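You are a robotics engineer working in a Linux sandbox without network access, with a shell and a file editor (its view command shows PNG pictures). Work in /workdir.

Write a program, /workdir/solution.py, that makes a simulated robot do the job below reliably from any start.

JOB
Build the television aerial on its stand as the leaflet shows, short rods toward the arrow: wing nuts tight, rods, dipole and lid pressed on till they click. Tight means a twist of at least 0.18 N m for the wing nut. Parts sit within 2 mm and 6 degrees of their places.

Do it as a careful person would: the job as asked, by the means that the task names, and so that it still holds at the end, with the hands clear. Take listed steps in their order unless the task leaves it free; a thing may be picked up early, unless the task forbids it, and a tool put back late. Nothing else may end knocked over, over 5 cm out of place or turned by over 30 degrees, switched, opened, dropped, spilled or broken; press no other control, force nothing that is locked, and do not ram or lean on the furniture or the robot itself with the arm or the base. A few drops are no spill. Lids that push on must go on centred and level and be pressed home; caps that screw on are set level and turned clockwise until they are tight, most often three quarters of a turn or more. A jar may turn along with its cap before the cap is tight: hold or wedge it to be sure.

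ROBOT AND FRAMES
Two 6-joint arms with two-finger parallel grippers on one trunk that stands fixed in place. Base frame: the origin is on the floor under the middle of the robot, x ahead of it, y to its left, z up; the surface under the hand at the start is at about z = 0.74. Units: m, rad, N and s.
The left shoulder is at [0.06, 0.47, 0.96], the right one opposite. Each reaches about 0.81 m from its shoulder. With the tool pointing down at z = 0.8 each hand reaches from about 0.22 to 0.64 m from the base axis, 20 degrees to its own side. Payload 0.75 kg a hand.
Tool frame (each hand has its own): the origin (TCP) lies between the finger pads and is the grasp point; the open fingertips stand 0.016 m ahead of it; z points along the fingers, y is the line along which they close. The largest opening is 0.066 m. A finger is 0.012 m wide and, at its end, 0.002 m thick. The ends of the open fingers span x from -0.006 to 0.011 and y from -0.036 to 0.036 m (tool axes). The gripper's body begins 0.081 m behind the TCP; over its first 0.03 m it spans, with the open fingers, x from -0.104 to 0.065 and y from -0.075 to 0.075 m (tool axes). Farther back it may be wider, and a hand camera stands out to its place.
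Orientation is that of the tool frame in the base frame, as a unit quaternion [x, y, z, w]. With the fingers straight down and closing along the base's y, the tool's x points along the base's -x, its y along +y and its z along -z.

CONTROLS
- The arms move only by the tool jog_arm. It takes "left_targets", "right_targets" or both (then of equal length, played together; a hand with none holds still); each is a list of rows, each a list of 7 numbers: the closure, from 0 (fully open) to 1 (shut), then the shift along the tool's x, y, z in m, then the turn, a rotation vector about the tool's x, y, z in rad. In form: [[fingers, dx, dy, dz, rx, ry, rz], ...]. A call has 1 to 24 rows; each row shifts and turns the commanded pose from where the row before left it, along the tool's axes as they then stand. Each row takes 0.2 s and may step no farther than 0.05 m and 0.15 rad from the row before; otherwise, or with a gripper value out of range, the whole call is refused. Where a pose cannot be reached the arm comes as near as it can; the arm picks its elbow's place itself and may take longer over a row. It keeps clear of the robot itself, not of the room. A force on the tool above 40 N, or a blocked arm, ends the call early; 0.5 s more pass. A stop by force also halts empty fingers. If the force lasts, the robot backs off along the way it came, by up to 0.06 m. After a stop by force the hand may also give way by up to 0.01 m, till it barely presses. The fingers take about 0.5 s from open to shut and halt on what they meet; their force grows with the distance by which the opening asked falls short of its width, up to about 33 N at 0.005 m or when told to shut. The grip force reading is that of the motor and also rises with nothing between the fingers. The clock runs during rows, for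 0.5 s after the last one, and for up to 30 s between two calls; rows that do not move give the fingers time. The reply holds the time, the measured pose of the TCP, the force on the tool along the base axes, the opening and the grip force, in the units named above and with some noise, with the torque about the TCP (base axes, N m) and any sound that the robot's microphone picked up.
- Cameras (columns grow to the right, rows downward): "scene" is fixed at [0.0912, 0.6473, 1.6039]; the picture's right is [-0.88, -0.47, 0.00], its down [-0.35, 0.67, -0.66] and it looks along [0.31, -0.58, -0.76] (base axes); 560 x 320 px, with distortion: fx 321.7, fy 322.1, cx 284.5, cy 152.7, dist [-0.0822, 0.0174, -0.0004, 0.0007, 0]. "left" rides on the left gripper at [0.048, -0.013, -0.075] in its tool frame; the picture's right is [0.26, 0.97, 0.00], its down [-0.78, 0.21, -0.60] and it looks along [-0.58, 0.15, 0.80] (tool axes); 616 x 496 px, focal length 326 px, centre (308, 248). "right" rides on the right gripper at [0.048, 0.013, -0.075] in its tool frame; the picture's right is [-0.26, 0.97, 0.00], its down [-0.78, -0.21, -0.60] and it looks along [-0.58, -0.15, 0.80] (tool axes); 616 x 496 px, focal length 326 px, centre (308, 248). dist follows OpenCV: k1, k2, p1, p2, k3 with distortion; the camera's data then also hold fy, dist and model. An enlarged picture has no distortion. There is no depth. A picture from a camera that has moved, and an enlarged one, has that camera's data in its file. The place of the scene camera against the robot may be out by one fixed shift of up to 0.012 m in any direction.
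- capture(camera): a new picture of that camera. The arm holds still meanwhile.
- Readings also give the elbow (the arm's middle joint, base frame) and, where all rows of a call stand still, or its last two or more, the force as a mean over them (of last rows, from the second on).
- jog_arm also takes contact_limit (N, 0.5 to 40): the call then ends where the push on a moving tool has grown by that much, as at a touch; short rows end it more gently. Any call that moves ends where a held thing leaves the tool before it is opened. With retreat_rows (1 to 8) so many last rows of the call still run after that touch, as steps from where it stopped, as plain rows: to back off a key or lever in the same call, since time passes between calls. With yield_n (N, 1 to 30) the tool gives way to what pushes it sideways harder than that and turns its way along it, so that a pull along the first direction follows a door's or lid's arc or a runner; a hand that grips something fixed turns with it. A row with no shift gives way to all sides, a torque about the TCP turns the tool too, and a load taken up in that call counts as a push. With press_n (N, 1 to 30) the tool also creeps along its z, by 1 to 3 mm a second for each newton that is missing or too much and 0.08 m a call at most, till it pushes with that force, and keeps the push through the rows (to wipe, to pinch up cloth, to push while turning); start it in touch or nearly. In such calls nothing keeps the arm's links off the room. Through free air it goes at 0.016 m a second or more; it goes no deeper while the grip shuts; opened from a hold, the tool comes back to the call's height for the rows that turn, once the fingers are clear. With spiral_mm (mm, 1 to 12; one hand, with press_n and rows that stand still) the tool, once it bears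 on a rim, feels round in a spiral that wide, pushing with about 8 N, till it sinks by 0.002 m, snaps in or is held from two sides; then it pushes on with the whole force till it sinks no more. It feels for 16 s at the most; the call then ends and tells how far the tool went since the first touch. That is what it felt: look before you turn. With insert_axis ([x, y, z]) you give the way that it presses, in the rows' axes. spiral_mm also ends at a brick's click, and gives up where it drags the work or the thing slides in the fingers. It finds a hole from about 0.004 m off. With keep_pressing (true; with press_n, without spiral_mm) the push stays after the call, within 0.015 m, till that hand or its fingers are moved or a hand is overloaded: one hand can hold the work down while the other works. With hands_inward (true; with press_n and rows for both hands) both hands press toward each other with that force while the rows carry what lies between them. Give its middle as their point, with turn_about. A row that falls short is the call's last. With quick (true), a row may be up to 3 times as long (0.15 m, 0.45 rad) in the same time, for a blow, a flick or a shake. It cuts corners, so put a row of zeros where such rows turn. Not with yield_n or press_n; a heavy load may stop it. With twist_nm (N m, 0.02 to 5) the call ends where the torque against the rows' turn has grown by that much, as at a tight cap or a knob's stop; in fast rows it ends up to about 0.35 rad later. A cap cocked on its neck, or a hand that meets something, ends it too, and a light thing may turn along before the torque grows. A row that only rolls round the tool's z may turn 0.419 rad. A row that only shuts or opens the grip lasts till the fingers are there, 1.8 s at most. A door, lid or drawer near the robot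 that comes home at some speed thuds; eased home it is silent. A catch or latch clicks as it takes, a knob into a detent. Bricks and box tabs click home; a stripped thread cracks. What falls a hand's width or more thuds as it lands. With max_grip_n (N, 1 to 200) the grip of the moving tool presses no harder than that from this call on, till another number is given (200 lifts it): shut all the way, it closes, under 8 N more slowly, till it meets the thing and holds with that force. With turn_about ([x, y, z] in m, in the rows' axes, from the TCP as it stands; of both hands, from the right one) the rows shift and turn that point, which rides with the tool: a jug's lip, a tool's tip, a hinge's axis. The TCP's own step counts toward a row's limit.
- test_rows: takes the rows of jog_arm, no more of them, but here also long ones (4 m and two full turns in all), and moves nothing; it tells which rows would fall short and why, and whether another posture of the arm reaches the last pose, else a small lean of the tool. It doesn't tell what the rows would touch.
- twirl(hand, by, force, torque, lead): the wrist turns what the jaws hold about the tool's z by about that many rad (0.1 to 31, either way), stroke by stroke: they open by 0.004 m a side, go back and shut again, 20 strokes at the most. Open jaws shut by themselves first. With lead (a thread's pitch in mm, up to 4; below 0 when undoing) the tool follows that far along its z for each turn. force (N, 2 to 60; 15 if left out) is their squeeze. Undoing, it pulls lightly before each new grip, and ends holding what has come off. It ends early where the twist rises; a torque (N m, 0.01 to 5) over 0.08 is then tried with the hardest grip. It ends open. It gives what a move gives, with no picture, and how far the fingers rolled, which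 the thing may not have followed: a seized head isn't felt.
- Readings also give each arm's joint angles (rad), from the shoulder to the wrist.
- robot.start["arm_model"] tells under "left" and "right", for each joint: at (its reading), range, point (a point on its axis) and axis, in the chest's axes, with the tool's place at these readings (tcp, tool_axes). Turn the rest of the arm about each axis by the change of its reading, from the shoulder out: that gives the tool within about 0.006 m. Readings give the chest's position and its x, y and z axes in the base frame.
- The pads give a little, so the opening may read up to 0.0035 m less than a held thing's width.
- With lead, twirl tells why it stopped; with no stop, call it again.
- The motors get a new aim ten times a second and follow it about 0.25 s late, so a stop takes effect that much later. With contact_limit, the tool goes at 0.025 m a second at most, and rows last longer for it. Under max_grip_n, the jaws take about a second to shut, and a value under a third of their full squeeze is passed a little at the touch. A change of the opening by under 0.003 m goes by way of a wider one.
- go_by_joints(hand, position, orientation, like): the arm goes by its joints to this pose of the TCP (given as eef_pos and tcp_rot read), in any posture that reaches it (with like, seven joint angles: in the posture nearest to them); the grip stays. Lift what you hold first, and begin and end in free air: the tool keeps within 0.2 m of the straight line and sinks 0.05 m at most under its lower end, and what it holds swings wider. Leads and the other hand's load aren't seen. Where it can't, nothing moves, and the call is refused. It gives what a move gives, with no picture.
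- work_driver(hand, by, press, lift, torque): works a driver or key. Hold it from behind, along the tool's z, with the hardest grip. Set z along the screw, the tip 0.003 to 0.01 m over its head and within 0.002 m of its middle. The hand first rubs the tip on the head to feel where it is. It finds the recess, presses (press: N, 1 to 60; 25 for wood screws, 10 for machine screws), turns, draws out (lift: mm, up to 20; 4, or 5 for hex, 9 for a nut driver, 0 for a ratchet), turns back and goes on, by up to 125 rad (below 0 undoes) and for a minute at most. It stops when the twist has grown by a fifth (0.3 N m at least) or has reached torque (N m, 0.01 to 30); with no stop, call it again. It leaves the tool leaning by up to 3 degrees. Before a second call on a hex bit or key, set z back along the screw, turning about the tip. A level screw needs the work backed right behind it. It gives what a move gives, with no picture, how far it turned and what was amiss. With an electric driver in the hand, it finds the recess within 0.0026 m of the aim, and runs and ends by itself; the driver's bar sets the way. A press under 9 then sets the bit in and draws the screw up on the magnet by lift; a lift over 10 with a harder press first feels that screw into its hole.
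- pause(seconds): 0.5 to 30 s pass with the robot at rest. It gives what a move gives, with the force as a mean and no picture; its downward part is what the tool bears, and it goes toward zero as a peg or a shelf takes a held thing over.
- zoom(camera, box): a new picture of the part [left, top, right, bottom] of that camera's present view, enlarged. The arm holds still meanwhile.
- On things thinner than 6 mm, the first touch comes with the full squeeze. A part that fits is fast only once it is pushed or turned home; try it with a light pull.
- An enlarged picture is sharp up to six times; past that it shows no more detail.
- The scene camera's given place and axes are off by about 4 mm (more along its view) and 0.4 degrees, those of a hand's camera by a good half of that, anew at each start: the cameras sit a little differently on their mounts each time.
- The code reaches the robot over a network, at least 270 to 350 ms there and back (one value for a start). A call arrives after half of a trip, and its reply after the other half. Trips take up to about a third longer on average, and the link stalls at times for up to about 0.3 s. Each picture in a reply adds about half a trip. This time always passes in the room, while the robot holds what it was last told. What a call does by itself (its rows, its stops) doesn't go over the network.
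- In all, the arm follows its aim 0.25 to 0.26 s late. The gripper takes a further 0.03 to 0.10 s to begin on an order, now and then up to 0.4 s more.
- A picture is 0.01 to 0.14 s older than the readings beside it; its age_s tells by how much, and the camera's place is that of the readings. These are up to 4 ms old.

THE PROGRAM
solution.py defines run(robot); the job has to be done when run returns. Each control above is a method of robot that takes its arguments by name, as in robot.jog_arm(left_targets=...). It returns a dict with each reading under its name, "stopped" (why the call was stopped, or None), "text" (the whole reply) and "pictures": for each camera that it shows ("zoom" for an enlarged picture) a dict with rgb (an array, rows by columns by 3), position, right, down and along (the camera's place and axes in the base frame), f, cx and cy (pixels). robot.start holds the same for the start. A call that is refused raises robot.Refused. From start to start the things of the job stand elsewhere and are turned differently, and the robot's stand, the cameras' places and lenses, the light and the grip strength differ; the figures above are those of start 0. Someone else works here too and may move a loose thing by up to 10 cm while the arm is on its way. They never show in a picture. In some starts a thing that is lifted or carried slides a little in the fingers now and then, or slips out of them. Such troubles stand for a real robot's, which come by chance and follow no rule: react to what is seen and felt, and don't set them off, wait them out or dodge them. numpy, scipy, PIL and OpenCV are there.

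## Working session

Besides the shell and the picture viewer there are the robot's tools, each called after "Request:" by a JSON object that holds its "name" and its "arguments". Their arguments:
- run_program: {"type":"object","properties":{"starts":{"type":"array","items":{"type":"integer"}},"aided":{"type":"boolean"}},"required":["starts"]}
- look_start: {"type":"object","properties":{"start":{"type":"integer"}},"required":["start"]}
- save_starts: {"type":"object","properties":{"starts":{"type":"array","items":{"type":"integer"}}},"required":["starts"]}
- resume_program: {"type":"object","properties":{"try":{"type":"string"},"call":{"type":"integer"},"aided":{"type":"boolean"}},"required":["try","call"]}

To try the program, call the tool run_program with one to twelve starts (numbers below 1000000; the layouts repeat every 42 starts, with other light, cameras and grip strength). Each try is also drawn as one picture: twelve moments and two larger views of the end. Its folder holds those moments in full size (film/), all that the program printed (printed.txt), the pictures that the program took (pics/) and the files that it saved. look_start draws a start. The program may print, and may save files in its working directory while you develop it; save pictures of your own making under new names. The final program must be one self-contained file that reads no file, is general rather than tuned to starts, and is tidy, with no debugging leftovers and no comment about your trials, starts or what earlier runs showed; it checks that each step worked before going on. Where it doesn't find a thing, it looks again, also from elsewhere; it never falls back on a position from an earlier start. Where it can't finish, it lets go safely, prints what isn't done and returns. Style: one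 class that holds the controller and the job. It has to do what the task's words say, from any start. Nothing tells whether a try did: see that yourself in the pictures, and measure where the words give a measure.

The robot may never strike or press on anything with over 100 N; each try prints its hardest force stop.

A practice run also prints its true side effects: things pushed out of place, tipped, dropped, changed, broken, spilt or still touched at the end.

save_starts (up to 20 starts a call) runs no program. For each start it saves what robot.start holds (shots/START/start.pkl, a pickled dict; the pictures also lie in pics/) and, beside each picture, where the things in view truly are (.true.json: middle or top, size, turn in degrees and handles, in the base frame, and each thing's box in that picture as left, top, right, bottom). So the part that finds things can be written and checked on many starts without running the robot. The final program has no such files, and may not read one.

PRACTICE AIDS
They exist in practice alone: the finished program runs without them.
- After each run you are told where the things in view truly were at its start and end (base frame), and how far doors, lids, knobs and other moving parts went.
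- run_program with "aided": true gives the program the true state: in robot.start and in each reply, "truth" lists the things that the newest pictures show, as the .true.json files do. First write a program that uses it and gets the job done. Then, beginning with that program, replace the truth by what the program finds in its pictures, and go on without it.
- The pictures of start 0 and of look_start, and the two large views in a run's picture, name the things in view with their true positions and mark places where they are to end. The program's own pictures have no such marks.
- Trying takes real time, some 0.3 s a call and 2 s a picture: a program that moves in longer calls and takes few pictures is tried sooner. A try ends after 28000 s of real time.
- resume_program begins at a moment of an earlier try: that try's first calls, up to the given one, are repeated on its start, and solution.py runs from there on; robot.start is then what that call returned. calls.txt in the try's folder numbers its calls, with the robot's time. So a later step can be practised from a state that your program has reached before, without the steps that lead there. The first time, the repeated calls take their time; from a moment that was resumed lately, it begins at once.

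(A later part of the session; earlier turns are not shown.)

```bash
cd /workdir && cat src/f_core.py
```

```text
# ---------------------------------------------------------------- the controller and the job
JOINT_ERRORS = np.array([[0.014, 0.016, 0.02, 0.028, 0.034, 0.034], [0, 0.0015, 0.003, 0.02, 0.02, 0], [0.003] * 6, [0.003] * 6])
WOBBLE = spread(0.8, 0.8, 0.8, 0.18, 0.18, 0.12)
FIT_NOISE = spread(0.12, 0.12, 0.12, 0.1, 0.1, 0.1)
MAT_NOISE = spread(3, 5, 4, 0.5, 0.5, 0.4)
SAG = np.array([0, 0.025, 0.004, 0, 0.002, 0])
PLAY = np.array([0.0024, 0.019, 0.006, 0.0015, 0.003, 0.0024])
STIFFNESS = np.array([300.0, 530, 300, 100, 130, 30])
SLIDING = spread(1, 1, 0.1, 0.03, 0.03, 0.3)
DETOURS = np.random.default_rng(0).uniform((-0.06, -0.06, 0), (0.06, 0.06, 0.03), (60, 2, 3))
PECKS = np.array([(0, 0), (0, 0), (0, -1), (0, 1), (-1, 0), (1, 0), (-1, -1), (1, 1), (1, -1), (-1, 1)]) * 1.2 * MM
PECKS_ALONG = np.array([(0, 0), (0, 0), (-1, 0), (1, 0), (0, -1), (0, 1), (-2, 0), (2, 0)]) * 1.2 * MM
PATIENCE = 10


class AerialBuilder:
    def __init__(self, robot):
        self.robot, self.reply = robot, robot.start
        self.q = {hand: read_joints(robot.start, hand) for hand in HANDS}
        self.aim = {hand: self.q[hand].copy() for hand in HANDS}
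        self.play = {hand: np.zeros(6) for hand in HANDS}
        self.lead = dict.fromkeys(HANDS, (-SAG, np.zeros(6)))
        self.closure, self.grip = dict.fromkeys(HANDS, 0.0), dict.fromkeys(HANDS)
        self.lens = {hand: inv(read_pose(robot.start, hand)) @ camera_pose(robot.start['pictures'][hand]) for hand in HANDS}
        self.nodes, self.P = {}, np.zeros((0, 0))
        self.steps, self.mounted, self.cleared, self.refuted, self.suspects = list(LEAFLET), [], [], [], []
        self.transfers = self.latched = 0
        self.stage = self.placed = self.lost_at = None
        self.mountable = self.shifted = self.clicked = False
        self.add('mat', None, shift(0.48, 0, MAT), spread(50, 80, 0.3, 0.03, 0.03, 0.5))
        for hand in HANDS:
            self.add(hand + ' base', None, frame(None, SHOULDER[hand]), spread(3, 3, 3, 0.35, 0.35, 0.2))
            self.add(hand + ' arm', hand + ' base', None, JOINT_ERRORS.ravel() + 1e-9, hand=hand, errors=np.zeros((4, 6)))
            self.add(hand + ' wrist', hand + ' arm', np.eye(4), spread(1.2, 1.2, 1.2, 0.3, 0.3, 0.5))
            self.add(hand, hand + ' wrist', np.eye(4), WOBBLE)
            self.add(hand + ' camera', hand, self.lens[hand], spread(1.7, 1.7, 3.2, 0.25, 0.25, 0.25))
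            self.find_fingers(hand, make_view(robot.start['pictures'][hand]))

    # ---- the filter: a tree of frames with one covariance
    def add(self, name, parent, T, deviations, **more):
        """Enters a frame, or starts it anew, at T in its parent."""
        size, count = len(self.P), len(deviations)
        at = self.nodes[name].at if name in self.nodes else slice(size, size + count)
        if at.stop > size:
            self.P = np.pad(self.P, (0, count))
        self.P[at], self.P[:, at] = 0, 0
        self.P[at, at] = np.diag(np.square(deviations))
        kept = vars(self.nodes[name]) if name in self.nodes else {'kind': None}
        self.nodes[name] = Rec(**{**kept, 'parent': parent, 'T': T, 'at': at, **more})

    def joint_errors(self, hand, q):
        terms = np.array([np.ones(6), gravity_load(hand, q), np.sin(q), np.cos(q)])
        return (terms * self.nodes[hand + ' arm'].errors).sum(0), terms

    def chain(self, name):
        """A frame's pose in the base frame, and how each entry of the state nudges it."""
        if name is None:
            return np.eye(4), np.zeros((6, len(self.P)))
        node = self.nodes[name]
        T, J = self.chain(node.parent)
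        step, own = node.T, np.eye(6)
        if step is None:
            errors, terms = self.joint_errors(node.hand, self.q[node.hand])
            q = self.q[node.hand] + errors
            step = shift(*-SHOULDER[node.hand]) @ forward(node.hand, q)
            own = np.tile(jacobian(node.hand, q), 4) * terms.ravel()
        J = adjoint(step) @ J
        J[:, node.at] += own
        return T @ step, J

    def pose(self, name):
        node = self.nodes[name]
        if node.T is None:
            return self.chain(name)[0]
        return node.T if node.parent is None else self.pose(node.parent) @ node.T

    def relative(self, name, base):
        (T, J), (B, K) = self.chain(name), self.chain(base)
        D = inv(B) @ T
        return D, J - adjoint(D) @ K

    def doubt(self, name, base=None):
        J = self.relative(name, base)[1]
        return np.sqrt(np.diag(J @ self.P @ J.T))

    def update(self, J, H, pull):
        """Takes in a measurement of the nudge J, given by its information H and information vector."""
        gain = self.P @ J.T @ np.linalg.inv(np.eye(len(H)) + H @ J @ self.P @ J.T)
        change = gain @ pull
        self.P -= gain @ H @ J @ self.P
        self.P = (self.P + self.P.T) / 2
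        for node in self.nodes.values():
            if node.T is None:
                node.errors = node.errors + change[node.at].reshape(4, 6)
            else:
                node.T = nudge(node.T, change[node.at])

    def absorb(self, J, cover, found, noise):
        """Takes in a fit that was made with the prior covariance cover, and may be off by some noise about its middle."""
        A = adjoint(shift(*-found.middle))
        damp = np.linalg.inv(np.eye(6) + found.H @ A @ np.diag(noise ** 2) @ A.T)
        self.update(J, damp @ found.H, damp @ (found.H + np.linalg.inv(cover)) @ found.away)

    def tie(self, name, base, T, deviations):
        """Takes in that a frame lies at T in another, within deviations along T's axes."""
        D, J = self.relative(name, base)
        H = np.diag(1 / np.square(deviations))
        self.update(J, H, H @ offset(D, T))

    def loosen(self, name, deviations):
        at = self.nodes[name].at
        self.P[at, at] += np.diag(np.square(deviations))

    def swivel(self, hand, angle):
        """Takes in that the held part may have turned between the pads by about that angle."""
        node = self.nodes[self.load(hand)]
        way = adjoint(shift(*-PAD) @ node.T)[:, 4] * angle
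        self.P[node.at, node.at] += np.outer(way, way)

    def attach(self, name, parent):
        node = self.nodes[name]
        node.T, J = self.relative(name, parent)
        node.parent = parent
        self.P[node.at] = J @ self.P
        self.P[:, node.at] = self.P @ J.T

    def note_joints(self, hand, q):
        """Follows the arm to q; what the model of its errors leaves over fades along the way."""
        node, kept = self.nodes[hand], np.exp(-norm(q - self.q[hand]) / 0.8 - 0.01)
        self.q[hand], node.T = q, nudge(np.eye(4), kept * offset(np.eye(4), node.T))
        self.P[node.at] *= kept
        self.P[:, node.at] *= kept
        self.loosen(hand, WOBBLE * np.sqrt(1 - kept ** 2))

    def joints_for(self, hand, T, margin=0.0):
        """The joint readings at which the tool truly is at T, or None."""
        tool = self.nodes[hand + ' wrist'].T @ self.nodes[hand].T
        q = inverse(hand, shift(*SHOULDER[hand]) @ inv(self.nodes[hand + ' base'].T) @ T @ inv(tool), -0.12)
        if q is not None:
            q = q - self.joint_errors(hand, q - self.nodes[hand + ' arm'].errors[0])[0]
        return q if q is not None and within_range(q, margin) else None

    # ---- looking
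    def width(self, hand):
        return float(self.reply[hand + '_gripper_width'])

    def find_fingers(self, hand, view):
        """Measures the camera's place on the hand by the edges of the fingers."""
        both = assemble([p for s in (-1, 1) for p in finger_shape(s, 500 * self.width(hand))])
        C, J = self.relative(hand, hand + ' camera')
        cover = J @ self.P @ J.T
        found = search(view, both, C, cover)
        if found and found.score > 0.2:
            self.absorb(J, cover, found, FIT_NOISE)

    def picture(self, hand):
        """A new view of the hand's camera."""
        reply = self.robot.capture(camera=hand)
        picture = reply['pictures'][hand]
        self.listen(hand, reply)
        self.note_joints(hand, joints_at(hand, self.q[hand], camera_pose(picture) @ inv(self.lens[hand])))
        return self.view_of(hand, picture)

    def view_of(self, hand, picture):
        view, eye = make_view(picture), inv(self.nodes[hand + ' camera'].T)
        view.hand, view.camera = hand, hand + ' camera'
        view.q, view.width = self.q[hand].copy(), self.width(hand)  # dev
        view.fingers = [(FINGERS[s], eye @ shift(y=s * self.width(hand) / 2)) for s in (-1, 1)]
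        return view

    def blockers(self, view, without=()):
        """The fingers and the parts that may stand in the way of a view."""
        eye = inv(self.pose(view.camera))
        return view.fingers + [(SHAPES[kind], eye @ T) for name, (kind, T) in self.layout().items() if name not in without]

    def match(self, view, name, slack=np.zeros(6), tries=4, riders=()):
        """The best fit in a view of a part, as one body with its riders; or None.

        It is sought where it is known to be, with some more slack for it or for the stand that it is mounted on."""
        (C, J), shape = self.relative(name, view.camera), SHAPES[self.nodes[name].kind]
        if riders:
            bodies = [(SHAPES[self.nodes[other].kind], inv(self.pose(view.camera)) @ self.pose(other)) for other in (name, *riders)]
            shape = joined([(other, inv(C) @ U) for other, U in bodies[:1] + overlapping(view, shape, C, bodies[1:], 1000)])
        play = J[:, self.nodes[self.carrier(name)].at] * slack
        cover = J @ self.P @ J.T + play @ play.T + np.diag(FIT_NOISE ** 2)
        found = search(view, shape, C, cover, self.blockers(view, (name, *riders)), tries)
        self.trace_fit(view, name + '+' * bool(riders), found, found is not None and found.score >= 0.25 and found.odd < 45, slack.any(), shape)  # dev
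        if found is None or found.score < 0.25 or found.odd > 45:
            return None
        found.J, found.cover = J, cover
        return found

    def carrier(self, name):
        return 'stand' if name in self.mounted else name

    def locate(self, view, name, slack=None, tries=4, riders=()):
        """Takes in the fit of a part in a view. With slack, a clearly better fit farther away wins. Returns the fit or None."""
        found = self.match(view, name, tries=tries, riders=riders)
        if slack is not None:
            other = self.match(view, name, slack, 8, riders)
            if other and other.score > (0.35 * bool(riders) if not found else (1.12 if found.odd < 12 else 1) * found.score):
                self.loosen(self.carrier(name), slack)
                found = other
        if found:
            far = max(1.0, norm(move(found.C, found.middle)) / 0.13)
            self.absorb(found.J, found.cover, found, FIT_NOISE * (4 if riders else far))
        return found

    def locate_work(self, view, slack=5 * SLIDING):
        """Takes in the fit of the stand with all that is mounted on it, as it may have been pushed a little."""
        first, *riders = self.mounted + ['stand']
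        return self.locate(view, first, slack, riders=riders)

    # ---- moving
    def jog(self, hand, aims, closure=None, **options):
        """Sets the fingers and takes the commanded joints through the given ones. Returns why that was stopped, if it was."""
        if closure is not None:
            self.closure[hand] = float(np.clip(closure, 0, 1))
        stops, last, longest = [], self.aim[hand], spread(140, 140, 140, 24, 24, 24) if options.get('quick') else spread(45, 45, 45, 8, 8, 8)
        for aim in aims:
            step = offset(forward(hand, last), forward(hand, aim)) / longest
            stops += list(np.linspace(last, aim, int(max(norm(step[:3]), norm(step[3:]))) + 2)[1:])
            last = aim
        for k in range(0, len(stops), 24):
            rows, aim, play, T = [], self.aim[hand], self.play[hand], forward(hand, self.aim[hand])
            for q in stops[k:k + 24]:
                step = offset(T, forward(hand, q)).round(4)
                rows.append([self.closure[hand], *step.tolist()])
                T = nudge(T, step)
                q = joints_at(hand, q, T)
                aim, play = q, np.clip(play + q - aim, -PLAY, PLAY)
            self.note_reply(hand, self.robot.jog_arm(**{hand + '_targets': rows}, **options))
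            self.aim[hand], self.play[hand] = aim, play
            stopped = self.check_progress(hand)
            if stopped:
                return stopped
        return None

    def note_reply(self, moved, reply):
        """Takes in the readings after a hand has moved."""
        self.reply = reply
        for hand in HANDS:
            q = read_joints(reply, hand)
            if hand == moved or norm(q - self.q[hand]) > 0.003:
                self.note_joints(hand, q)
        self.listen(moved, reply)

    def check_progress(self, hand):
        """Why a move was stopped, if it was. An arm that lags is given time to catch up."""
        stopped, lagging = self.reply['stopped'], lambda: np.abs(self.q[hand] - self.aim[hand])[:5].max() > 0.08
        if stopped and 'now the measured one' in stopped:
            self.aim[hand], self.lead[hand] = self.q[hand].copy(), (-SAG, np.zeros(6))
        elif lagging():
            self.note_reply(hand, self.robot.pause(seconds=1))
            if lagging():
                log('   RESYNC', hand, (self.q[hand] - self.aim[hand]).round(3))  # dev
                self.aim[hand], self.lead[hand] = self.q[hand] - SAG, (-SAG, np.zeros(6))
                return stopped or 'the arm has not followed'
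        return stopped

    def listen(self, hand, reply):
        """Counts the parts that click on and pop off. A lid holds faster than the dipole under it."""
        for sound in re.findall('snap|click|pop', reply['text'].partition('heard')[2].partition('\n')[0]):
            self.latched += -1 if sound == 'pop' else 1
            self.clicked = sound != 'pop' or (self.clicked and self.step().kind == 'lid')
            if sound == 'pop':
                self.suspects = self.neighbours(move(self.pose(hand), PAD), 1.0)

    def step(self):
        return self.steps[min(len(self.mounted), len(self.steps) - 1)]

    def unlatched(self, more=0):
        """How many of the mounted parts, with so many more, lack their click."""
        return sum(step.clicks for step in self.steps[:len(self.mounted) + more]) - self.latched

    def aims_along(self, hand, path, start=None):
        """What to command so that the joints follow a path, from a start or from where they are, in spite of the play
        that friction leaves them."""
        aims, aim, play, last = [], self.aim[hand], self.play[hand], self.q[hand] if start is None else start
        for q in path:
            take_up = (np.sign(q - last) * PLAY - play) * np.minimum(np.abs(q - last) / 0.0015, 1)
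            if abs(take_up[1]) > 0.012:
                aims.append(aim + 0.8 * take_up)
            aim, play, last = aim + take_up + q - last, play + take_up, q
            aims.append(aim)
        return aims

    def line(self, hand, goal, pace):
        """Joint readings along the straight line from the tool's true pose to the goal."""
        start = self.pose(hand)
        way = offset(start, goal)
        count = int(np.ceil(max(norm(way[:3]) / pace, norm(way[3:]) / 0.08, 1e-6)))
        return self.through(hand, [nudge(start, way * (k + 1) / count) for k in range(count)])

    def through(self, hand, poses, slight=0.014):
        """Joint readings for true poses of the tool.

        The shoulder has the most friction: where it would turn only slightly, the other joints stand in for it."""
        path = [self.joints_for(hand, T, -0.04) for T in poses]
        if any(q is None for q in path):
            raise RuntimeError('the place is out of reach')
        if np.abs(np.array(path)[:, 1] - self.q[hand][1]).max() < slight:
            for q in path:
                J = np.diag([1, 1, 1, 0.01, 0.01, 0.01]) @ adjoint(shift(*PAD)) @ jacobian(hand, q)
                q += np.insert(np.linalg.lstsq(np.delete(J, 1, 1), J[:, 1], rcond=None)[0], 1, -1) * (q[1] - self.q[hand][1])
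        return path

    def follow(self, hand, path, closure=None, **options):
        """Takes the joints along a path; False if the move was stopped."""
        return not self.jog(hand, self.aims_along(hand, path), closure, **options)

    def glide(self, hand, goal, pace=0.012, closure=None, **options):
        """Moves the tool straight to its goal, pace metres a row."""
        return self.follow(hand, self.line(hand, goal, pace), closure, **options)

    def set_fingers(self, hand, width):
        self.jog(hand, [self.aim[hand]], 1 - width / OPENING)

    def ease(self, hand, goal, joints):
        """A short move by those joints alone that takes the foot of the load, or the fingertips, to where the goal has them."""
        T, q = self.pose(hand), self.q[hand].copy()
        W = np.diag([1, 1, 1 if 1 in joints else 0.01, 0.01, 0.01, 0.1]) @ adjoint(frame(T[:3, :3].T)) @ adjoint(shift(*self.tip(hand)))
        q[joints] += np.linalg.lstsq((W @ jacobian(hand, q))[:, joints], W @ offset(T, goal), rcond=None)[0]
        return self.follow(hand, [q])

    def tip(self, hand):
        return self.nodes[self.load(hand)].T[:3, 3] if self.load(hand) else PAD

    def settle(self, hand, goal, tolerance=0.0005):
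        """Corrects what the last move left over sideways. The wrist does it, for it has the least friction."""
        for _ in range(4):
            self.note_lead(hand)
            error = move(goal, self.tip(hand)) - move(self.pose(hand), self.tip(hand))
            log('   settle', (error * 1e3).round(1), mm(offset(self.pose(hand), goal))[3:])  # dev
            if norm(error[:2]) < tolerance:
                return
            if norm(error[:2]) < 0.004:
                self.ease(hand, goal, [3, 4, 5])
            else:
                self.glide(hand, lifted(goal, -max(error[2], 0)))

    def bearing(self, hand):
        """The force with which the hand presses down."""
        return self.reply[hand + '_force'][2]

    def push(self, hand, force):
        """Makes the motors press down harder by that force, so that the tool does not slide sideways."""
        aim, pressure = self.aim[hand], jacobian(hand, self.q[hand])[:3].T @ (self.pose(hand)[2, :3] * -force) / STIFFNESS
        self.jog(hand, [aim + pressure / 2, aim + pressure])

    def note_lead(self, hand):
        """Notes how far the aim of the motors lies from the joints while the hand touches nothing."""
        self.lead[hand] = self.aim[hand] - self.q[hand] - 0.7 * self.play[hand], 0.3 * self.play[hand]

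    def relax(self, hand):
        """Takes the aim of the motors back to where they only carry the arm."""
        for _ in range(2):
            aim = self.q[hand] + self.lead[hand][0]
            self.jog(hand, [(self.aim[hand] + aim) / 2, aim])
            self.play[hand] = self.lead[hand][1]
            state(self, hand, '   relaxed')  # dev
            if abs(self.bearing(hand)) < 6:
                return
```

```bash
cd /workdir && cat src/d_vision.py && cat src/c_parts.py
```

```text
# ---------------------------------------------------------------- pictures (poses are in the camera's frame)
GAMMA = (np.arange(256, dtype=np.float32) / 255) ** 0.7 * 255


def make_view(picture):
    return Rec(rgb=picture['rgb'], f=picture['f'], c=np.array([picture['cx'], picture['cy']]) - 0.5,
               size=np.array(picture['rgb'].shape[1::-1]))


def project(view, p):
    return view.c + view.f * p[..., :2] / np.maximum(p[..., 2:], 1e-3)


def cached(count):
    """Keeps that many of the latest results of a function of a view and one more argument."""
    def decorate(function):
        results = {}

        def lookup(view, argument):
            key = id(view.rgb), argument
            results[key] = results.pop(key, None) or (view.rgb, function(view, argument))
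            if len(results) > count:
                del results[next(iter(results))]
            return results[key][1]
        return lookup
    return decorate


@cached(7)
def slopes(view, blur):
    image = cv2.GaussianBlur(cv2.LUT(view.rgb, GAMMA), (0, 0), blur)
    return [cv2.Sobel(image, cv2.CV_32F, *d, scale=(blur + 0.5) / 8) for d in ((1, 0), (0, 1))]


def hidden(eye, points, shape):
    """Which points the shape hides from the eye, all in the shape's frame."""
    n, d = shape.planes[..., :3], shape.planes[..., 3]
    room = (d - n @ eye)[..., None].astype(np.float32)
    rate = n.astype(np.float32) @ (points - eye).T.astype(np.float32)
    t = room / np.where(np.abs(rate) < 1e-9, 1e-9, rate)
    enter = np.where(rate < -1e-9, t, 0).max(1)
    leave = np.where(rate >= -1e-9, t, 1).min(1)
    return (enter < np.minimum(leave, 1)).any(0)


def edge_points(E, part, eye):
    """Points at the given parts of the edges E: place, direction, whether it faces the eye, whether it is on the outline."""
    t = E[:, 3:6] - E[:, :3]
    p = E[:, :3] + part[:, None] * t
    t /= np.linalg.norm(t, axis=1)[:, None]
    v = eye - p
    v /= np.linalg.norm(v, axis=1)[:, None]
    f1, f2, mid = (E[:, 6:9] * v).sum(1), (E[:, 9:12] * v).sum(1), E[:, 6:9] + E[:, 9:12]
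    smooth = ~E[:, 6:9].any(1)
    rim = smooth | (f1 * f2 < 0)
    side = np.cross(t, v)
    side *= np.where((side * mid).sum(1) < 0, -1, 1)[:, None]
    out = np.where(rim[:, None], side, mid)
    out /= np.linalg.norm(out, axis=1)[:, None] + 1e-12
    return p + E[:, 12:13] * out, t, smooth | (np.maximum(f1, f2) > 0.06), rim


def samples(view, shape, C, blockers=(), count=300):
    """About count points on those edges of a shape that the view can show."""
    eye, E = inv(C)[:3, 3], shape.edges
    a, b = move(C, E[:, :3]), move(C, E[:, 3:6])
    along = a + np.linspace(0, 1, 25)[:, None, None] * (b - a)
    uv = project(view, along)
    inside = (along[..., 2] > 0.02) & (np.abs(uv - view.size / 2) < view.size / 2 + 20).all(2)
    seen = (np.linalg.norm(np.diff(uv, axis=0), axis=2).clip(0, 200) * (inside[1:] | inside[:-1])).T
    run = np.cumsum((seen * np.maximum(E[:, 13:14], 1)).ravel())
    spacing = max(run[-1] / (2.2 * count), 1.5)
    marks = np.arange(0.5, run[-1], spacing)
    k = np.searchsorted(run, marks)
    before = np.r_[0, run][k]
    index, part = k // 24, (k % 24 + (marks - before) / (run[k] - before)) / 24
    p, t, keep, rim = edge_points(E[index], part, eye)
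    q = move(C, p)
    keep &= (q[:, 2] > 0.02) & (np.abs(project(view, q) - view.size / 2) < view.size / 2 - 3).all(1)
    keep[keep] = ~hidden(eye, p[keep], shape)
    free = keep.sum()
    for other, U in blockers:
        D = inv(U) @ C
        keep[keep] = ~hidden(move(D, eye), move(D, p[keep]), other)
    sharp = rim | (E[index, 6:9] == E[index, 9:12]).all(1)
    weight = np.minimum(E[index, 13], 1) * np.where(sharp, 1.0, np.where(E[index, 12] > 0, 0.25, 0.6))
    return Rec(p=p[keep], t=t[keep], w=weight[keep], vague=E[index[keep], 14], share=keep.sum() / max(free, 1), spacing=spacing)


def overlapping(view, shape, C, bodies, margin=30):
    """Those of the bodies that lie within some pixels of a shape in the picture."""
    own = project(view, move(C, shape.corners))
    low, high = np.maximum(own.min(0) - margin, 0), np.minimum(own.max(0) + margin, view.size)
    spans = [project(view, move(U, other.corners)) for other, U in bodies]
    return [body for body, uv in zip(bodies, spans) if (uv.max(0) > low).all() and (uv.min(0) < high).all()]


def image_edges(view, C, s):
    """Pixel places and normals of sampled edges, and how a nudge of the shape moves them along the normals."""
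    q, t = move(C, s.p), s.t @ C[:3, :3].T
    d = t[:, :2] - q[:, :2] * (t[:, 2:] / q[:, 2:])
    n = np.c_[-d[:, 1], d[:, 0]] / (np.linalg.norm(d, axis=1)[:, None] + 1e-12)
    g = (np.c_[n, -(n * q[:, :2]).sum(1) / q[:, 2]] * (view.f / q[:, 2:])) @ C[:3, :3]
    return project(view, q), n, np.c_[g, np.cross(s.p, g)]


def crossings(view, uv, n, reach, blur):
    """The strongest picture edges across each point: distance along the normal, and strength from 0 to 1."""
    step = max(0.7 * blur, 0.6)
    k = np.arange(-np.ceil(reach / step) - 1, np.ceil(reach / step) + 2) * step
    x, y = [(uv[:, i:i + 1] + n[:, i:i + 1] * k).astype(np.float32) for i in (0, 1)]
    gx, gy = [cv2.remap(g, x, y, cv2.INTER_LINEAR, borderValue=0) for g in slopes(view, blur)]
    nx, ny = n[:, 0, None, None], n[:, 1, None, None]
    across, along = np.linalg.norm(gx * nx + gy * ny, axis=2), np.linalg.norm(gy * nx - gx * ny, axis=2)
    left, mid, right = across[:, :-2], across[:, 1:-1], across[:, 2:]
    clean = np.maximum(mid - 1.5 * along[:, 1:-1] - 1.5, 0) * ((mid >= left) & (mid > right))
    place = k[1:-1] + step * 0.5 * (left - right) / np.minimum(left - 2 * mid + right, -1e-6)
    top = np.argsort(-clean, axis=1)[:, :4]
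    clean = np.take_along_axis(clean, top, 1)
    return np.take_along_axis(place, top, 1).clip(-2 * reach, 2 * reach), clean / (clean + 7.0)


def fit(view, shape, C, prior, cover, reach, blockers=()):
    """Refines the pose C on the picture's edges, given a prior pose and its covariance."""
    info = np.linalg.inv(cover)
    for width in [w for w in (reach, reach / 2) if w > 3.5] + [3.0]:
        s = samples(view, shape, C, blockers)
        if len(s.p) < 12:
            return None
        uv, n, J = image_edges(view, C, s)
        D, strength = crossings(view, uv, n, width + 1, 0.8 if width < 6 else 1.5 if width < 16 else 3.0)
        W = s.w * min(1.0, 60 / s.w.sum())
        floor = np.hypot(0.5, s.vague * np.linalg.norm(J[:, :3], axis=1))
        x, away = np.zeros(6), offset(prior, C)
        for sigma in np.geomspace(width / 2, width / 5, 7):
            sigma = np.maximum(sigma, floor)
            like = strength * np.exp(-0.5 * ((D - (J @ x)[:, None]) / sigma[:, None]) ** 2)
            share = like / (like.sum(1, keepdims=True) + 0.15) * (W / sigma ** 2)[:, None]
            H = J.T @ (share.sum(1)[:, None] * J)
            x = np.linalg.solve(H + info, J.T @ (share * D).sum(1) - info @ away)
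        C = nudge(C, x)
    away = offset(prior, C)
    return Rec(C=C, H=H, away=away, score=float(like.max(1) @ W / W.sum()), odd=float(away @ info @ away), middle=s.p.mean(0),
               length=s.spacing * s.w.sum(), share=s.share)


@cached(10)
def direction_maps(view, shrink):
    """Edge strength in eight directions on a coarser grid."""
    gx, gy = slopes(view, 0.8 if shrink < 3 else 1.5)
    xx, xy, yy = (gx * gx).sum(2), (gx * gy).sum(2), (gy * gy).sum(2)
    size = np.maximum(np.sqrt(np.hypot(xx - yy, 2 * xy)) - 2.0, 0)
    size /= size + 8.0
    angle, maps = 0.5 * np.arctan2(2 * xy, xx - yy), []
    for k in range(8):
        m = np.maximum(np.cos(2 * (angle - np.float32(k * np.pi / 8))), 0)
        m = cv2.dilate(size * m * m * m, np.ones((shrink, shrink), np.uint8))
        m = cv2.resize(m, None, fx=1 / shrink, fy=1 / shrink, interpolation=cv2.INTER_AREA)
        maps.append(m - 0.6 * cv2.blur(m, (9, 9)))
    return np.array(maps)


def slide(view, shape, C, cells, shrink, blockers=()):
    """How well the shape's edges match at each shift in the picture, on a grid of shrink pixels."""
    s = samples(view, shape, C, blockers, 110)
    total = np.zeros((2 * cells + 1,) * 2, np.float32)
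    if len(s.p) < 6:
        return total
    maps = direction_maps(view, shrink)
    uv, n, _ = image_edges(view, C, s)
    places = np.rint((uv + 0.5) / shrink - 0.5).astype(int)
    turns = np.rint(np.arctan2(n[:, 1], n[:, 0]) * 8 / np.pi).astype(int) % 8
    for (x, y), k, w in zip(places.tolist(), turns.tolist(), s.w.tolist()):
        patch = maps[k, max(y - cells, 0):y + cells + 1, max(x - cells, 0):x + cells + 1]
        top, left = max(cells - y, 0), max(cells - x, 0)
        total[top:top + patch.shape[0], left:left + patch.shape[1]] += w * patch
    return total / s.w.sum()


def peaks(score, count):
    y, x = np.nonzero((score >= cv2.dilate(score, np.ones((3, 3), np.uint8))) & (score > 0))
    return [(float(score[y[i], x[i]]), np.array([x[i], y[i]])) for i in np.argsort(-score[y, x])[:count]]


def search(view, shape, prior, cover, blockers=(), tries=4):
    """The best fit of a shape anywhere within the covariance of its prior pose, or None."""
    blockers = overlapping(view, shape, prior, blockers)
    s = samples(view, shape, prior, blockers, 110)
    if len(s.p) < 10:
        return None
    J = image_edges(view, prior, s)[2]
    doubt = np.sqrt(np.percentile(((J @ cover) * J).sum(1), 90))
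    starts = [prior]
    if doubt > 2.5 and tries:
        middle = s.p.mean(0)
        x, y, z = move(prior, middle)
        G = view.f / z * np.array([[1, 0, -x / z], [0, 1, -y / z]]) @ prior[:3, :3] @ adjoint(shift(*middle))[:3]
        shifts = G @ cover @ G.T + np.eye(2)
        gain = cover @ G.T @ np.linalg.inv(shifts)
        root = np.linalg.cholesky(cover - gain @ G @ cover + 1e-14 * np.eye(6))
        _, sizes, ways = np.linalg.svd(J @ root / np.sqrt(len(J)), full_matrices=False)
        shrink = 2 if doubt < 6 and sizes[1] < 1.5 else 3 if sizes[1] < 2.5 else 5
        cells = int(np.clip(3.2 * np.sqrt(np.linalg.eigvalsh(shifts)[1]) / shrink, 2, 50))
        grid = np.stack(np.meshgrid(*[np.arange(-cells, cells + 1.0) * shrink] * 2), -1)
        likely = np.exp(-0.02 * ((grid @ np.linalg.inv(shifts)) * grid).sum(2))
        steps, found = min(int(3.5 * sizes[0] / shrink), 9), []
        for amount in np.linspace(-2.5, 2.5, 2 * steps + 1) if steps else [0.0]:
            bend = amount * root @ ways[0]
            score = slide(view, shape, nudge(prior, bend), cells, shrink, blockers) * likely * np.exp(-0.02 * amount ** 2)
            found += [(value, bend + gain @ grid[v, u]) for value, (u, v) in peaks(score.astype(np.float32), 3)]
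        starts += [nudge(prior, x) for _, x in sorted(found, key=lambda item: -item[0])[:tries]]
    fits = [fit(view, shape, C, prior, cover, float(np.clip(2.5 * doubt, 4, 9)), blockers) for C in starts]
    return max(filter(None, fits), key=lambda f: f.score - 0.003 * f.odd, default=None)


def legs(length, height):
    """The two legs of a clip, which straddle the boom."""
    return [p for s in (-1, 1) for p in prism([(s * 11.1, 0), (s * 9.7, 0), (s * 7.9, 1.6), (s * 7.9, height), (s * 11.1, height)],
                                              -length, length, 'x', w=0.6)]


def stud(x, foot, top):
    return tube((x, 0, foot), (x, 0, top - 1), 2.8, ends=(0.5, 0)) + ring((x, 0, top), 2.0, rim=True)


def rod_shape(half):
    return (box(-7, 7, -11.1, 11.1, 9.1, 23, 1.3, w=2) + legs(7, 9.1)
            + [p for s in (-1, 1) for p in tube((0, s * 11.1, 16), (0, s * half, 16), 4.95, ends=(1, 5), vague=0.7)])


def stand_shape():
    arrow = [(89.6, -9.2), (124.6, -9.2), (124.6, -22.4), (155, 0), (124.6, 22.4), (124.6, 9.2), (89.6, 9.2)]
    return (box(-170, 170, -42.5, 42.5, 0, 8.5, 2) + tube((-10.1, 0, 8.5), (-10.1, 0, 79.8), 12.4, ends=(0.5, 0))
            + box(-50.2, 30, -13.3, 13.3, 79.8, 85.8, 1.8) + stud(-35.1, 85.8, 112) + stud(14.9, 85.8, 112)
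            + outline([(x, y, 8.6) for x, y in arrow]))


def boom_shape(sides=1.0):
    holes = [ring((x, 0, 15), 3.35 if abs(x) == 25 else 2.37, w=3) for x in (-125, -68, -25, 25, 70, 125, 180, 235, 290)]
    ends = [outline([(x, -7.5, 15), (x, 7.5, 15)]) for x in (-279.5, 305.5)] if sides < 1 else []
    return box(-279.5, 305.5, -7.5, 7.5, 0, 15, w=sides) + stud(-265, 15, 28) + sum(holes + ends, [])


def clamp_shape():
    return (box(-37.5, 37.5, -11.1, 11.1, 9, 12) + box(-37.5, 37.5, -11.1, -7.9, 0, 9) + box(-37.5, 37.5, 7.9, 11.1, 0, 9)
            + [p for x in (-25, 25) for p in ring((x, 0, 12), 3.7, w=2) + ring((x, 0, 9), 3.7, (0, 0, -1), 2)])


def nut_shape():
    wing = [(5.3, 0), (12.25, 4.5), (16, 12.2), (14.5, 19), (9.35, 19), (5.3, 9.5)]
    return (tube((0, 0, 0), (0, 0, 9), 7.26) + ring((0, 0, 9), 3.3) + ring((0, 0, 0), 3.3, (0, 0, -1))
            + [p for s in (-1, 1) for p in prism([(s * x, z) for x, z in wing], -1.5, 1.5, 'y')])


def bracket_shape():
    pieces = box(-24.6, 25.4, -7.4, 7.4, 9.5, 13) + ring((-44.5, 0, 13), 3.5, w=2)
    for x0, x1 in ((-55.5, -24.6), (25.4, 43.3)):
        pieces += box(x0, x1, -11, 11, 9.5, 13) + box(x0, x1, -11, -8.1, 0, 9.5) + box(x0, x1, 8.1, 11, 0, 9.5)
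    for x, top in STEPS:
        pieces += box(x - 12, x + 12, -7.4, 7.4, top - 12, top) + ring((x, 0, top), 2.4, w=2)
        if top > 25:
            pieces += box(x - 12, x - 7, -7, 7, 13, top - 12)
    return pieces


def dipole_shape():
    pieces = (box(-22.3, 22.3, -27, 27, 14.8, 22, 2.7) + box(-18.5, 18.5, -23.5, 23.5, 22, 28) + legs(20, 14.8)
              + outline([(14.5, 19.5, 28), (-14.5, 19.5, 28), (-14.5, -19.5, 28), (14.5, -19.5, 28)]))
    for s in (-1, 1):
        bow = [(16.45 * np.cos(a), s * (108 + 16.45 * np.sin(a)), 17.25) for a in np.linspace(0, np.pi, 5)]
        path = [(16.45, s * 27, 17.25)] + bow + [(-16.45, s * 27, 17.25)]
        for a, b in zip(path, path[1:]):
            pieces += tube(a, b, 2.85, ends=(0, 0), vague=0.6)
    return pieces


def balun_shape():
    return box(-14, 14, -19, 19, 0, 1.3) + box(-8, 8, -10.6, 10.6, -2, 20, 3.4) + ring((0, 14.2, 1.5), 3) + ring((0, -14.2, 1.5), 3)


def lid_shape():
    return box(-22, 22, -27, 27, 0, 24, 1) + outline([(x, y, 0) for x, y in ((19, 24), (-19, 24), (-19, -24), (19, -24))], (0, 0, -1))


def finger_shape(s, apart=0.0):
    """A finger in the tool's frame, on side s and that many mm from the middle."""
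    tip, root, knuckle, carrier = [(x0, x1, s * (apart + y0), s * (apart + y1), z) for x0, x1, y0, y1, z in (
        (-1.5, 8.6, 0.2, 1.7, 15.7), (-17.5, 17.5, 4.5, 22.2, -30), (-27, 28, 6.4, 25, -42), (-33, 29, 8.3, 25, -62))]
    return loft(tip, root) + loft(root, knuckle, w=0) + loft(knuckle, carrier, w=0)


STEPS = ((-4.5, 25), (19.5, 59), (43.4, 93))
ROD_LENGTHS = {'reflector': 139, 'red': 84, 'yellow': 74, 'green': 64}
SHAPES = {kind: assemble(pieces) for kind, pieces in {
    'stand': stand_shape(), 'boom': boom_shape(), 'clamp': clamp_shape(), 'nut': nut_shape(), 'bracket': bracket_shape(),
    'dipole': dipole_shape(), 'balun': balun_shape(), 'lid': lid_shape(),
    **{kind: rod_shape(half) for kind, half in ROD_LENGTHS.items()}}.items()}
FINGERS = {s: assemble(finger_shape(s)) for s in (-1, 1)}
TABLE, MAT, MAT_SIZE, WORK_AREA = 0.740, 0.747, np.array([0.36, 0.9]), np.array([0.33, 0.72])
MAT_SHAPE = assemble(box(-180, 180, -450, 450, -2, 0))
SINGLE = ('stand', 'boom', 'clamp', 'bracket', 'dipole', 'balun', 'lid')
```

```bash
cd /workdir && cat src/e_plan.py
```

```text
# ---------------------------------------------------------------- room for the hand
BODY = assemble(box(-16, 26, -77, 77, -96, -70) + box(24, 68, -26, 26, -92, -66) + box(-35, 32, -30, 30, -215, -60)
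                + box(-114, -33, -24, 24, -143, -98))
ROBOT = np.array([(x, y, 0.835) for x in (0.08, 0.13, 0.175) for y in np.arange(-0.7, 0.7, 0.01)]
                 + [(0.06 + 0.07 * np.cos(a), y + 0.07 * np.sin(a), z) for y in (-0.47, 0.47)
                    for a in np.arange(-2, 2.1, 0.25) for z in np.arange(0.85, 1.0, 0.015)])
EASEL = np.array([(0.2 + 0.35 * z, y, z) for y in np.arange(-0.25, 0.25, 0.012) for z in np.arange(0, 0.24, 0.015)])
WALL = np.array([(x, -0.785, z) for x in np.arange(-0.3, 0.45, 0.02) for z in np.arange(0, 0.5, 0.02)])
PARKED = np.array([-0.1, -0.15, 1.55, 0, 1.65, 0])


def surface_points(shape):
    """Points along the edges and across the faces of a shape's solids."""
    points = []
    for solid in shape.solids:
        on = np.abs(solid.corners @ solid.planes[:, :3].T - solid.planes[:, 3]) < 1e-6
        for (a, faces_a), (b, faces_b) in itertools.combinations(zip(solid.corners, on), 2):
            if (faces_a & faces_b).any():
                points.append(np.linspace(a, b, int(norm(a - b) / 0.004) + 2))
    points = np.vstack(points)
    return points[np.unique(np.round(points / 0.002), axis=0, return_index=True)[1]]


CLOUDS = {kind: surface_points(shape) for kind, shape in SHAPES.items()}


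def distance(shape, points, far=0.03):
    """About how far the nearest of the points is from a shape, in its frame; far at the most."""
    low, high = shape.corners.min(0) - far, shape.corners.max(0) + far
    points = points[((points > low) & (points < high)).all(1)]
    return float((shape.planes[..., :3] @ points.T - shape.planes[..., 3:]).max(1).min(initial=far))


def lowest(shape, T):
    return float((shape.corners @ T[2, :3]).min() + T[2, 3])


def fingertips_low(T, width):
    return min(lowest(FINGERS[s], T @ shift(y=s * width / 2)) for s in (-1, 1))


def hand_room(T, width, points):
    """The room that the hand has to spare among the points; the body needs more of it than the fingers."""
    p = move(inv(T), points)
    body = min(distance(BODY, p), lowest(BODY, T) - MAT)
    p[:, 1] = np.abs(p[:, 1]) - width / 2
    return min(distance(FINGERS[1], p) - 0.001, (body - 0.005) / 2)


def arm_room(hand, q, points):
    wrist, elbow = links(hand, q)[0][[4, 2], :3, 3]
    p = points[points[:, 2] > min(wrist[2], elbow[2]) - 0.07] - elbow
    along = wrist - elbow
    aside = p - np.outer(np.clip(p @ along / (along @ along), 0, 1), along)
    return float(np.linalg.norm(aside, axis=1).min(initial=1)) - 0.04


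def lean(T):
    """How far the fingers are from pointing down."""
    return np.pi - tilt(T)


def strain(q, T):
    """How poor a posture is for fine work: a stretched arm, a leaning hand, joints near their ends."""
    if q is None or q[2] < 0.56 or lean(T) > 72 * DEG:
        return np.inf
    ends = np.maximum(0.3 - np.minimum(q - LOWEST, HIGHEST - q), 0)
    return (max(1.1 - q[2], 0) / 0.3) ** 2 + (lean(T) / (35 * DEG)) ** 2 + 10 * float(ends @ ends) + 80 * ends[5] ** 2 + 0.1 * q[3] ** 2


# ---------------------------------------------------------------- how the parts can be held, and where they go
def grips(point, width, yaw=0, fits=True, cost=0.0, pitches=range(-48, 49, 8), rolls=(0,), depth=5.0, spare=5.0):
    """Ways to pinch a point of a part (mm and degrees), the fingertips at most depth below it.

    With those that fit it can be mounted, even if the fingertips are some spare mm deeper."""
    found = []
    for flip, pitch, roll in itertools.product((0, 180), pitches, rolls):
        R = tool_axes((yaw + flip) * DEG, pitch * DEG, roll * DEG)
        G = frame(R, np.array(point) * MM - R @ PAD)
        too_deep = (point[2] - depth) * MM - fingertips_low(G, width * MM) if fits else 0
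        found.append(Rec(G=lifted(G, max(too_deep, 0)), width=width * MM, fits=fits, cost=cost, spare=spare * MM))
    return found


def pinches(point, width, axis):
    """Ways from all round to pinch a point of a part along one of its axes, for a part that has fallen over."""
    pitches = [pitch for pitch in range(-180, 180, 15) if abs(pitch) > 48 or axis == 'z']
    return grips(point, width, 90 * (axis == 'x'), False, 0.5, pitches, (90 * (axis == 'z'),))


def taps(top):
    """Ways to set the shut fingertips on the middle of a part that is so many mm high."""
    found = []
    for yaw, pitch in itertools.product(range(0, 360, 30), range(-45, 46, 15)):
        R = tool_axes(yaw * DEG, pitch * DEG, 0)
        corners = np.vstack([FINGERS[s].corners for s in (-1, 1)]) @ R.T
        found.append(frame(R, top * MM * UP - corners[corners[:, 2] < corners[:, 2].min() + 0.001].mean(0)))
    return found


ALL_ROUND = range(-180, 180, 15)
TAPS = {'lid': taps(26), **dict.fromkeys(ROD_LENGTHS, taps(24))}
ROD_GRIPS = grips((0, 0, 18.5), 14, 90, depth=7, spare=2.5) + [grip for s in (-1, 1) for grip in (
    grips((0, 24 * s, 16), 9.7, 90, cost=2.5, pitches=range(-32, 33, 16), rolls=(-15, 0, 15), depth=8)
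    + grips((0, 24 * s, 16), 9.7, 90, False, 0.5, pitches=(-24, 0, 24), rolls=[r for r in ALL_ROUND if abs(r) > 15])
    + grips((0, 52 * s, 16), 9.7, 90, False, 2.5, pitches=range(-48, 49, 24), rolls=(-30, 0, 30, -90, 90, 180)))]
GRIPS = {
    'boom': grips((8, 0, 8.5), 15, depth=6) + pinches((8, 0, 7.5), 15, 'z'),
    'clamp': grips((0, 0, 7.5), 22.2) + pinches((0, 0, 6), 12, 'z') + [
        grip for x in (-23, 23) for grip in grips((x, 0, 7.5), 22.2, fits=False, cost=0.7) + pinches((x, 0, 6), 22.2, 'y')],
    'nut': grips((0, 0, 5), 14.5, depth=3.8) + grips((0, 0, 12), 31.5, 90, False, 0.5, ALL_ROUND) + pinches((0, 0, 4.5), 14.5, 'y')
        + [grip for y in (-7, 7) for grip in grips((0, y, 4.5), 9, 0, False, 3.0, ALL_ROUND, (90,))],
    'bracket': grips((-4.5, 0, 21), 14.8) + grips((19.5, 0, 53), 14.8, cost=0.7) + [
        grip for x, top in STEPS[1:] for grip in pinches((x, 0, top - 6), 14.8, 'y') + pinches((x + 3, 0, top - 6), 12, 'z')]
        + grips((43.4, 0, 87), 24, 90, False, 0.5, ALL_ROUND),
    'dipole': grips((0, 0, 20), 44.6, 90, depth=3.5) + grips((0, 0, 20), 54, cost=0.5, depth=3.7)
        + pinches((0, 0, 18.4), 44.6, 'x') + pinches((0, 0, 18.4), 54, 'y') + pinches((14, 9.5, 14), 28, 'z') + pinches((-14, 9.5, 14), 28, 'z')
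        + [grip for y in (-60, 60) for grip in grips((0, y, 17), 38.6, 90, False, 2.0, ALL_ROUND)],
    'balun': grips((0, 0, 15), 16, 90, depth=6) + grips((0, 0, 15), 21.2, depth=6)
        + pinches((0, 0, 11), 16, 'x') + pinches((0, 0, 11), 21.2, 'y') + pinches((0, 0, 0.6), 28, 'x') + pinches((0, 0, 0.6), 38, 'y'),
    'lid': grips((0, 0, 14), 44, 90, depth=7) + grips((0, 0, 14), 54, cost=0.5, depth=7)
        + pinches((0, 0, 12), 44, 'x') + pinches((0, 0, 12), 54, 'y'),
    **dict.fromkeys(ROD_LENGTHS, ROD_GRIPS)}
MIDDLES = {'stand': (0, 0, 10), 'boom': (13, 0, 7.5), 'clamp': (0, 0, 7.5), 'nut': (0, 0, 7), 'bracket': (8, 0, 34), 'dipole': (0, 0, 18), 'balun': (0, 0, 7),
           'lid': (0, 0, 15), **dict.fromkeys(ROD_LENGTHS, (0, 0, 15))}
SMALL, STRADDLING = ('clamp', 'nut', 'balun', 'lid'), ('dipole', *ROD_LENGTHS)
STROKE, CLEAR, DRIVE, CLENCH, HUB = np.pi + 0.65, 0.042, 0.017, 0.0135, 14.5 * MM


def resting(kind, R):
    """The pose into which a part falls when it is let go on a level surface (z = 0), turned by R."""
    corners = SHAPES[kind].corners - np.array(MIDDLES[kind]) * MM
    for size in (0.05, 0.01, 0.002):
        tips = np.array([np.eye(3)] + [turn(size * axis) for axis in spokes(UP, 16)[:16]])
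        rolls = np.array([turn(size * axis) for axis in np.vstack([np.eye(3), -np.eye(3)])])
        for _ in range(200):
            ways = np.vstack([tips @ R, R @ rolls])
            best = np.argmax((ways[:, 2] @ corners.T).min(1) - 1e-7 * (np.arange(len(ways)) > 0))
            R = ways[best]
            if not best:
                break
    return grounded(kind, R)


def grounded(kind, R):
    return lifted(frame(R), -lowest(SHAPES[kind], frame(R)))


def righting(kind, G, width):
    """The ways to set a part that is held so down on z = 0, first those in which it falls least and ends most nearly upright."""
    upright, middle = grounded(kind, np.eye(3)), np.append(np.array(MIDDLES[kind]) * MM, 1)
    options = [Rec(held=upright, lands=upright, cost=lean(G))] if lean(G) < 48.5 * DEG else []
    for bearing, drop in itertools.product(() if options else np.arange(8) * np.pi / 4, (0, 0.012)):
        turns = {slant: ry(slant) @ rz(bearing) @ DOWN @ G[:3, :3].T for slant in np.arange(10, 71, 5) * DEG}
        for slant in sorted(turns, key=lambda slant: -turns[slant][2, 2]):
            held = lifted(grounded(kind, turns[slant]), drop)
            if lowest(BODY, held @ G) > 0.007 and fingertips_low(held @ G, width + 0.008) > 0.001 and (held - upright)[2] @ middle < 0.04:
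                lands = max((resting(kind, ry(error) @ turns[slant]) for error in (-6 * DEG, 3 * DEG)), key=tilt)
                cost = 8 * tilt(lands) + 2 * tilt(inv(lands) @ held) + (held - lands)[2] @ middle / 0.006 + slant
                options.append(Rec(held=held, lands=lands, cost=cost))
                break
    return sorted(options, key=lambda option: option.cost)


def leaflet_step(kind, on, x, z, first, turns=2, thread=0.0):
    """A part's seat (mm) on another, how far above it they first meet, in how many ways it can be turned there,
    and how far it is screwed down from there. The held part goes no lower than floor, and is pressed with force at most."""
    seats = [frame(rz(2 * np.pi * k / turns), (x * MM, 0, z * MM)) for k in range(turns)]
    floor, force = (-2, 11) if kind in ROD_LENGTHS else (3.5 if kind == 'lid' else -5, 24)
    return Rec(kind=kind, on=on, seats=seats, first=first * MM, thread=thread * MM, floor=floor * MM, force=force, clicks=kind in ('lid', *STRADDLING))


LEAFLET = [leaflet_step(*entry) for entry in (
    ('boom', 'stand', -10.1, 85.8, 26.2, 1), ('clamp', 'boom', 0, 6, 11.2),
    ('nut', 'boom', -25, 23.6, 2.6, 18, 5.6), ('nut', 'boom', 25, 23.6, 2.6, 18, 5.6),
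    ('bracket', 'boom', -220.5, 5.5, 13, 1), ('nut', 'boom', -265, 25.4, 2.6, 18, 6.9),
    ('dipole', 'boom', -125, 5.2, 9.8), ('balun', 'dipole', 0, 23, 5), ('lid', 'dipole', 0, 22, 6),
    *[('reflector', 'bracket', x, top - 9.1, 9.1) for x, top in STEPS],
    *[(kind, 'boom', x, 5.9, 9.1) for kind, places in (('red', (-68, 70)), ('yellow', (125, 180)), ('green', (235, 290))) for x in places])]


def effort(hand, T):
    return strain(inverse(hand, T, 0.04), T)


def posture_cost(hand, T, width, points, rise=0.008):
    """How hard it is to work with the tool at T, to come to it along the fingers and to rise from it."""
    cost = effort(hand, T)
    if cost == np.inf or inverse(hand, lifted(T, rise), 0.02) is None or inverse(hand, backed(T, 0.05), 0.02) is None:
        return np.inf
    near = points[np.abs(points - backed(T, 0.06)[:3, 3]).max(1) < 0.17]
    room = np.inf
    for U in (T, backed(T, 0.02), backed(T, 0.045), lifted(T, rise)):
        room = min(room, hand_room(U, width, near))
        if room < 0:
            return np.inf
    if arm_room(hand, inverse(hand, T), points) < 0.005:
        return np.inf
    return cost + 2 * max(1 - room / 0.003, 0)


def skews(kind, grip, bold=False):
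    """By how much (degrees) the jaws may be twisted and tipped against a grip. Small parts turn into line, and a nut's hub is round."""
    if kind == 'nut':
        return [(twist, 0) for twist in (0, 14, -14, 28, -28, 42, -42)[:7 if grip.fits or bold else 3]]
    if bold:
        return list(itertools.product((0, 12, -12, 24, -24, 36, -36, 48, -48), (0, 8, -8, 16, -16, 24, -24)))[1:]
    return [(0, 0), (10, 0), (-10, 0)][:3 if kind in SMALL else 1]


def pick_option(hand, grip, kind, T, points, bold=False):
    """The best way to take a part that lies at T with this grip.

    A nut that lies on its side is taken with level jaws, and by its wings with the fingertips on the ground."""
    rolled_over = kind == 'nut' and abs(T[2, 1]) > 0.7
    plain, best = T @ frame(rz(-math.atan(T[2, 0] / T[2, 1]) if rolled_over else 0)) @ grip.G, None
    if lean(plain) > 53 * DEG or norm(plain[:2, 3] - SHOULDER[hand][:2]) > 0.76 or (rolled_over and abs(plain[2, 1]) > 0.5):
        return None
    floor, own, pad = max(lowest(SHAPES[kind], T), TABLE), move(T, CLOUDS[kind]), move(plain, PAD)
    groping = rolled_over and grip.width > 0.03
    for twist, tip in skews(kind, grip, bold):
        cost = grip.cost + abs(twist) / (35 if kind == 'nut' and grip.fits else 12) + abs(tip) / 6
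        tool = turned(turned(plain, tip * DEG * np.cross(plain[:3, 1], UP), pad), twist * DEG * UP, pad) if twist or tip else plain
        if cost + effort(hand, tool) >= (best.cost if best else np.inf):
            continue
        p = move(inv(tool), own)
        between = np.abs(p[(np.abs(p[:, 0] - PAD[0]) < 0.007) & (np.abs(p[:, 2] - 0.008) < 0.008), 1])
        width = max(grip.width, 2 * between.max(initial=0)) if twist or tip else grip.width
        for gap, more in ((0.007, 0), (0.011, 0.2), (0.004, 0.8)):
            opening = min(width + 2 * gap, OPENING)
            higher = max(floor + 0.0012 - fingertips_low(tool, opening), -0.005 if groping else 0)
            if higher < (0.004 if tip else 0.003):
                total = cost + more + posture_cost(hand, lifted(tool, higher), opening, np.vstack([points, own]))
                if total < (best.cost if best else np.inf):
                    best = Rec(cost=total, hand=hand, grip=grip, G=inv(T) @ lifted(tool, higher), opening=opening,
                               skew=(twist, tip), groping=groping, stage=None)
                    break
    return best


def transfer_picks(kind, T, points, bold=False):
    """All the ways to take a part that lies at T; the bold ones meet a small part at a slant."""
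    if kind in SMALL or not bold:
        for grip in sorted(GRIPS[kind], key=lambda grip: lean(T @ grip.G)):
            yield from filter(None, (pick_option(hand, grip, kind, T, points, bold) for hand in HANDS))


def pressing_way(kind, T, points):
    """The best way to press home a part that sits at T: with the shut fingertips, or in the grip where it has no free top."""
    if kind in TAPS:
        ways = [Rec(cost=posture_cost(hand, T @ G, 0, points), hand=hand, G=G, opening=0) for hand in HANDS for G in TAPS[kind]]
    else:
        ways = [pick_option(hand, grip, kind, T, points) for hand in HANDS for grip in GRIPS[kind] if grip.fits]
    return min((way for way in ways if way and way.cost < np.inf), key=lambda way: way.cost, default=None)


def easiest_pick(kind, T, points):
    """The cost of the easiest way to take a part, or of the first that is easy enough."""
    least = np.inf
    for option in itertools.chain(transfer_picks(kind, T, points), transfer_picks(kind, T, points, True)):
        least = min(least, option.cost)
        if least < 2:
            break
    return least


def seat_option(hand, G, width, step, fixture, points):
    """The cost and the seat that suit a part held so best."""
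    ranked = sorted((effort(hand, fixture @ seat @ G), k) for k, seat in enumerate(step.seats) if lean(G) < 53 * DEG)
    costs = [(posture_cost(hand, fixture @ step.seats[k] @ G, width + 0.007, points, step.first + 0.008), k)
             for cost, k in ranked[:4] if cost < np.inf]
    cost, k = min(costs, default=(np.inf, 0))
    return cost, step.seats[k]


def direct_way(kind, T, points, seatings):
    """The best pick of a part at T after which it can be mounted at once."""
    best = None
    for seating in seatings:
        if best and seating.cost + seating.grip.cost >= best.cost:
            break
        option = pick_option(seating.hand, seating.grip, kind, T, points)
        if option and (best is None or option.cost + seating.cost < best.cost):
            best = option
            best.cost += seating.cost
    return best


def rolled(T, angle):
    """The tool's pose when the middle of the fingers is on the axis of T and they are rolled about it."""
    return T @ frame(rz(angle)) @ shift(x=-PAD[0])


def turning_way(hand, seat, points):
    """The best posture for spinning a nut down to its seat by rolling the wrist: the joints at the middle of a stroke."""
    near, best = points[np.abs(points - seat).max(1) < 0.25], None
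    rolls = np.arange(-11, 12) * STROKE / 15
    for slant, bearing in [(0, 0)] + list(itertools.product(np.arange(5, 31, 5) * DEG, np.arange(12) * 30 * DEG)):
        R = rz(bearing) @ ry(slant) @ DOWN
        for higher in (0, 0.003):
            tips = max(0.002 + 0.023 * math.sin(slant), 0.007) + higher
            T = frame(R, seat + 0.014 * UP - (0.0157 - (0.014 - tips) / math.cos(slant)) * R[:, 2])
            q = inverse(hand, T, -0.2)
            if q is None:
                continue
            q[5] = 0
            T = forward(hand, q)
            cost = effort(hand, T) + (slant / 0.3) ** 2 + higher / 0.01
            if cost >= (best.cost if best else np.inf) or inverse(hand, backed(T, 0.04), 0.02) is None or arm_room(hand, q, points) < 0.005:
                continue
            rooms = np.array([hand_room(rolled(T, roll), CLEAR, near) for roll in rolls])
            for k in range(len(rolls) - 15):
                total, middle = cost + 3 * max(1 - rooms[k:k + 16].min() / 0.003, 0) ** 2, (rolls[k] + rolls[k + 15]) / 2
                if total + 0.1 * abs(middle) < (best.cost if best else np.inf):
                    best = Rec(cost=total + 0.1 * abs(middle), hand=hand, T=T @ frame(rz(middle)), room=rooms[k:k + 16].min())
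    return best
```

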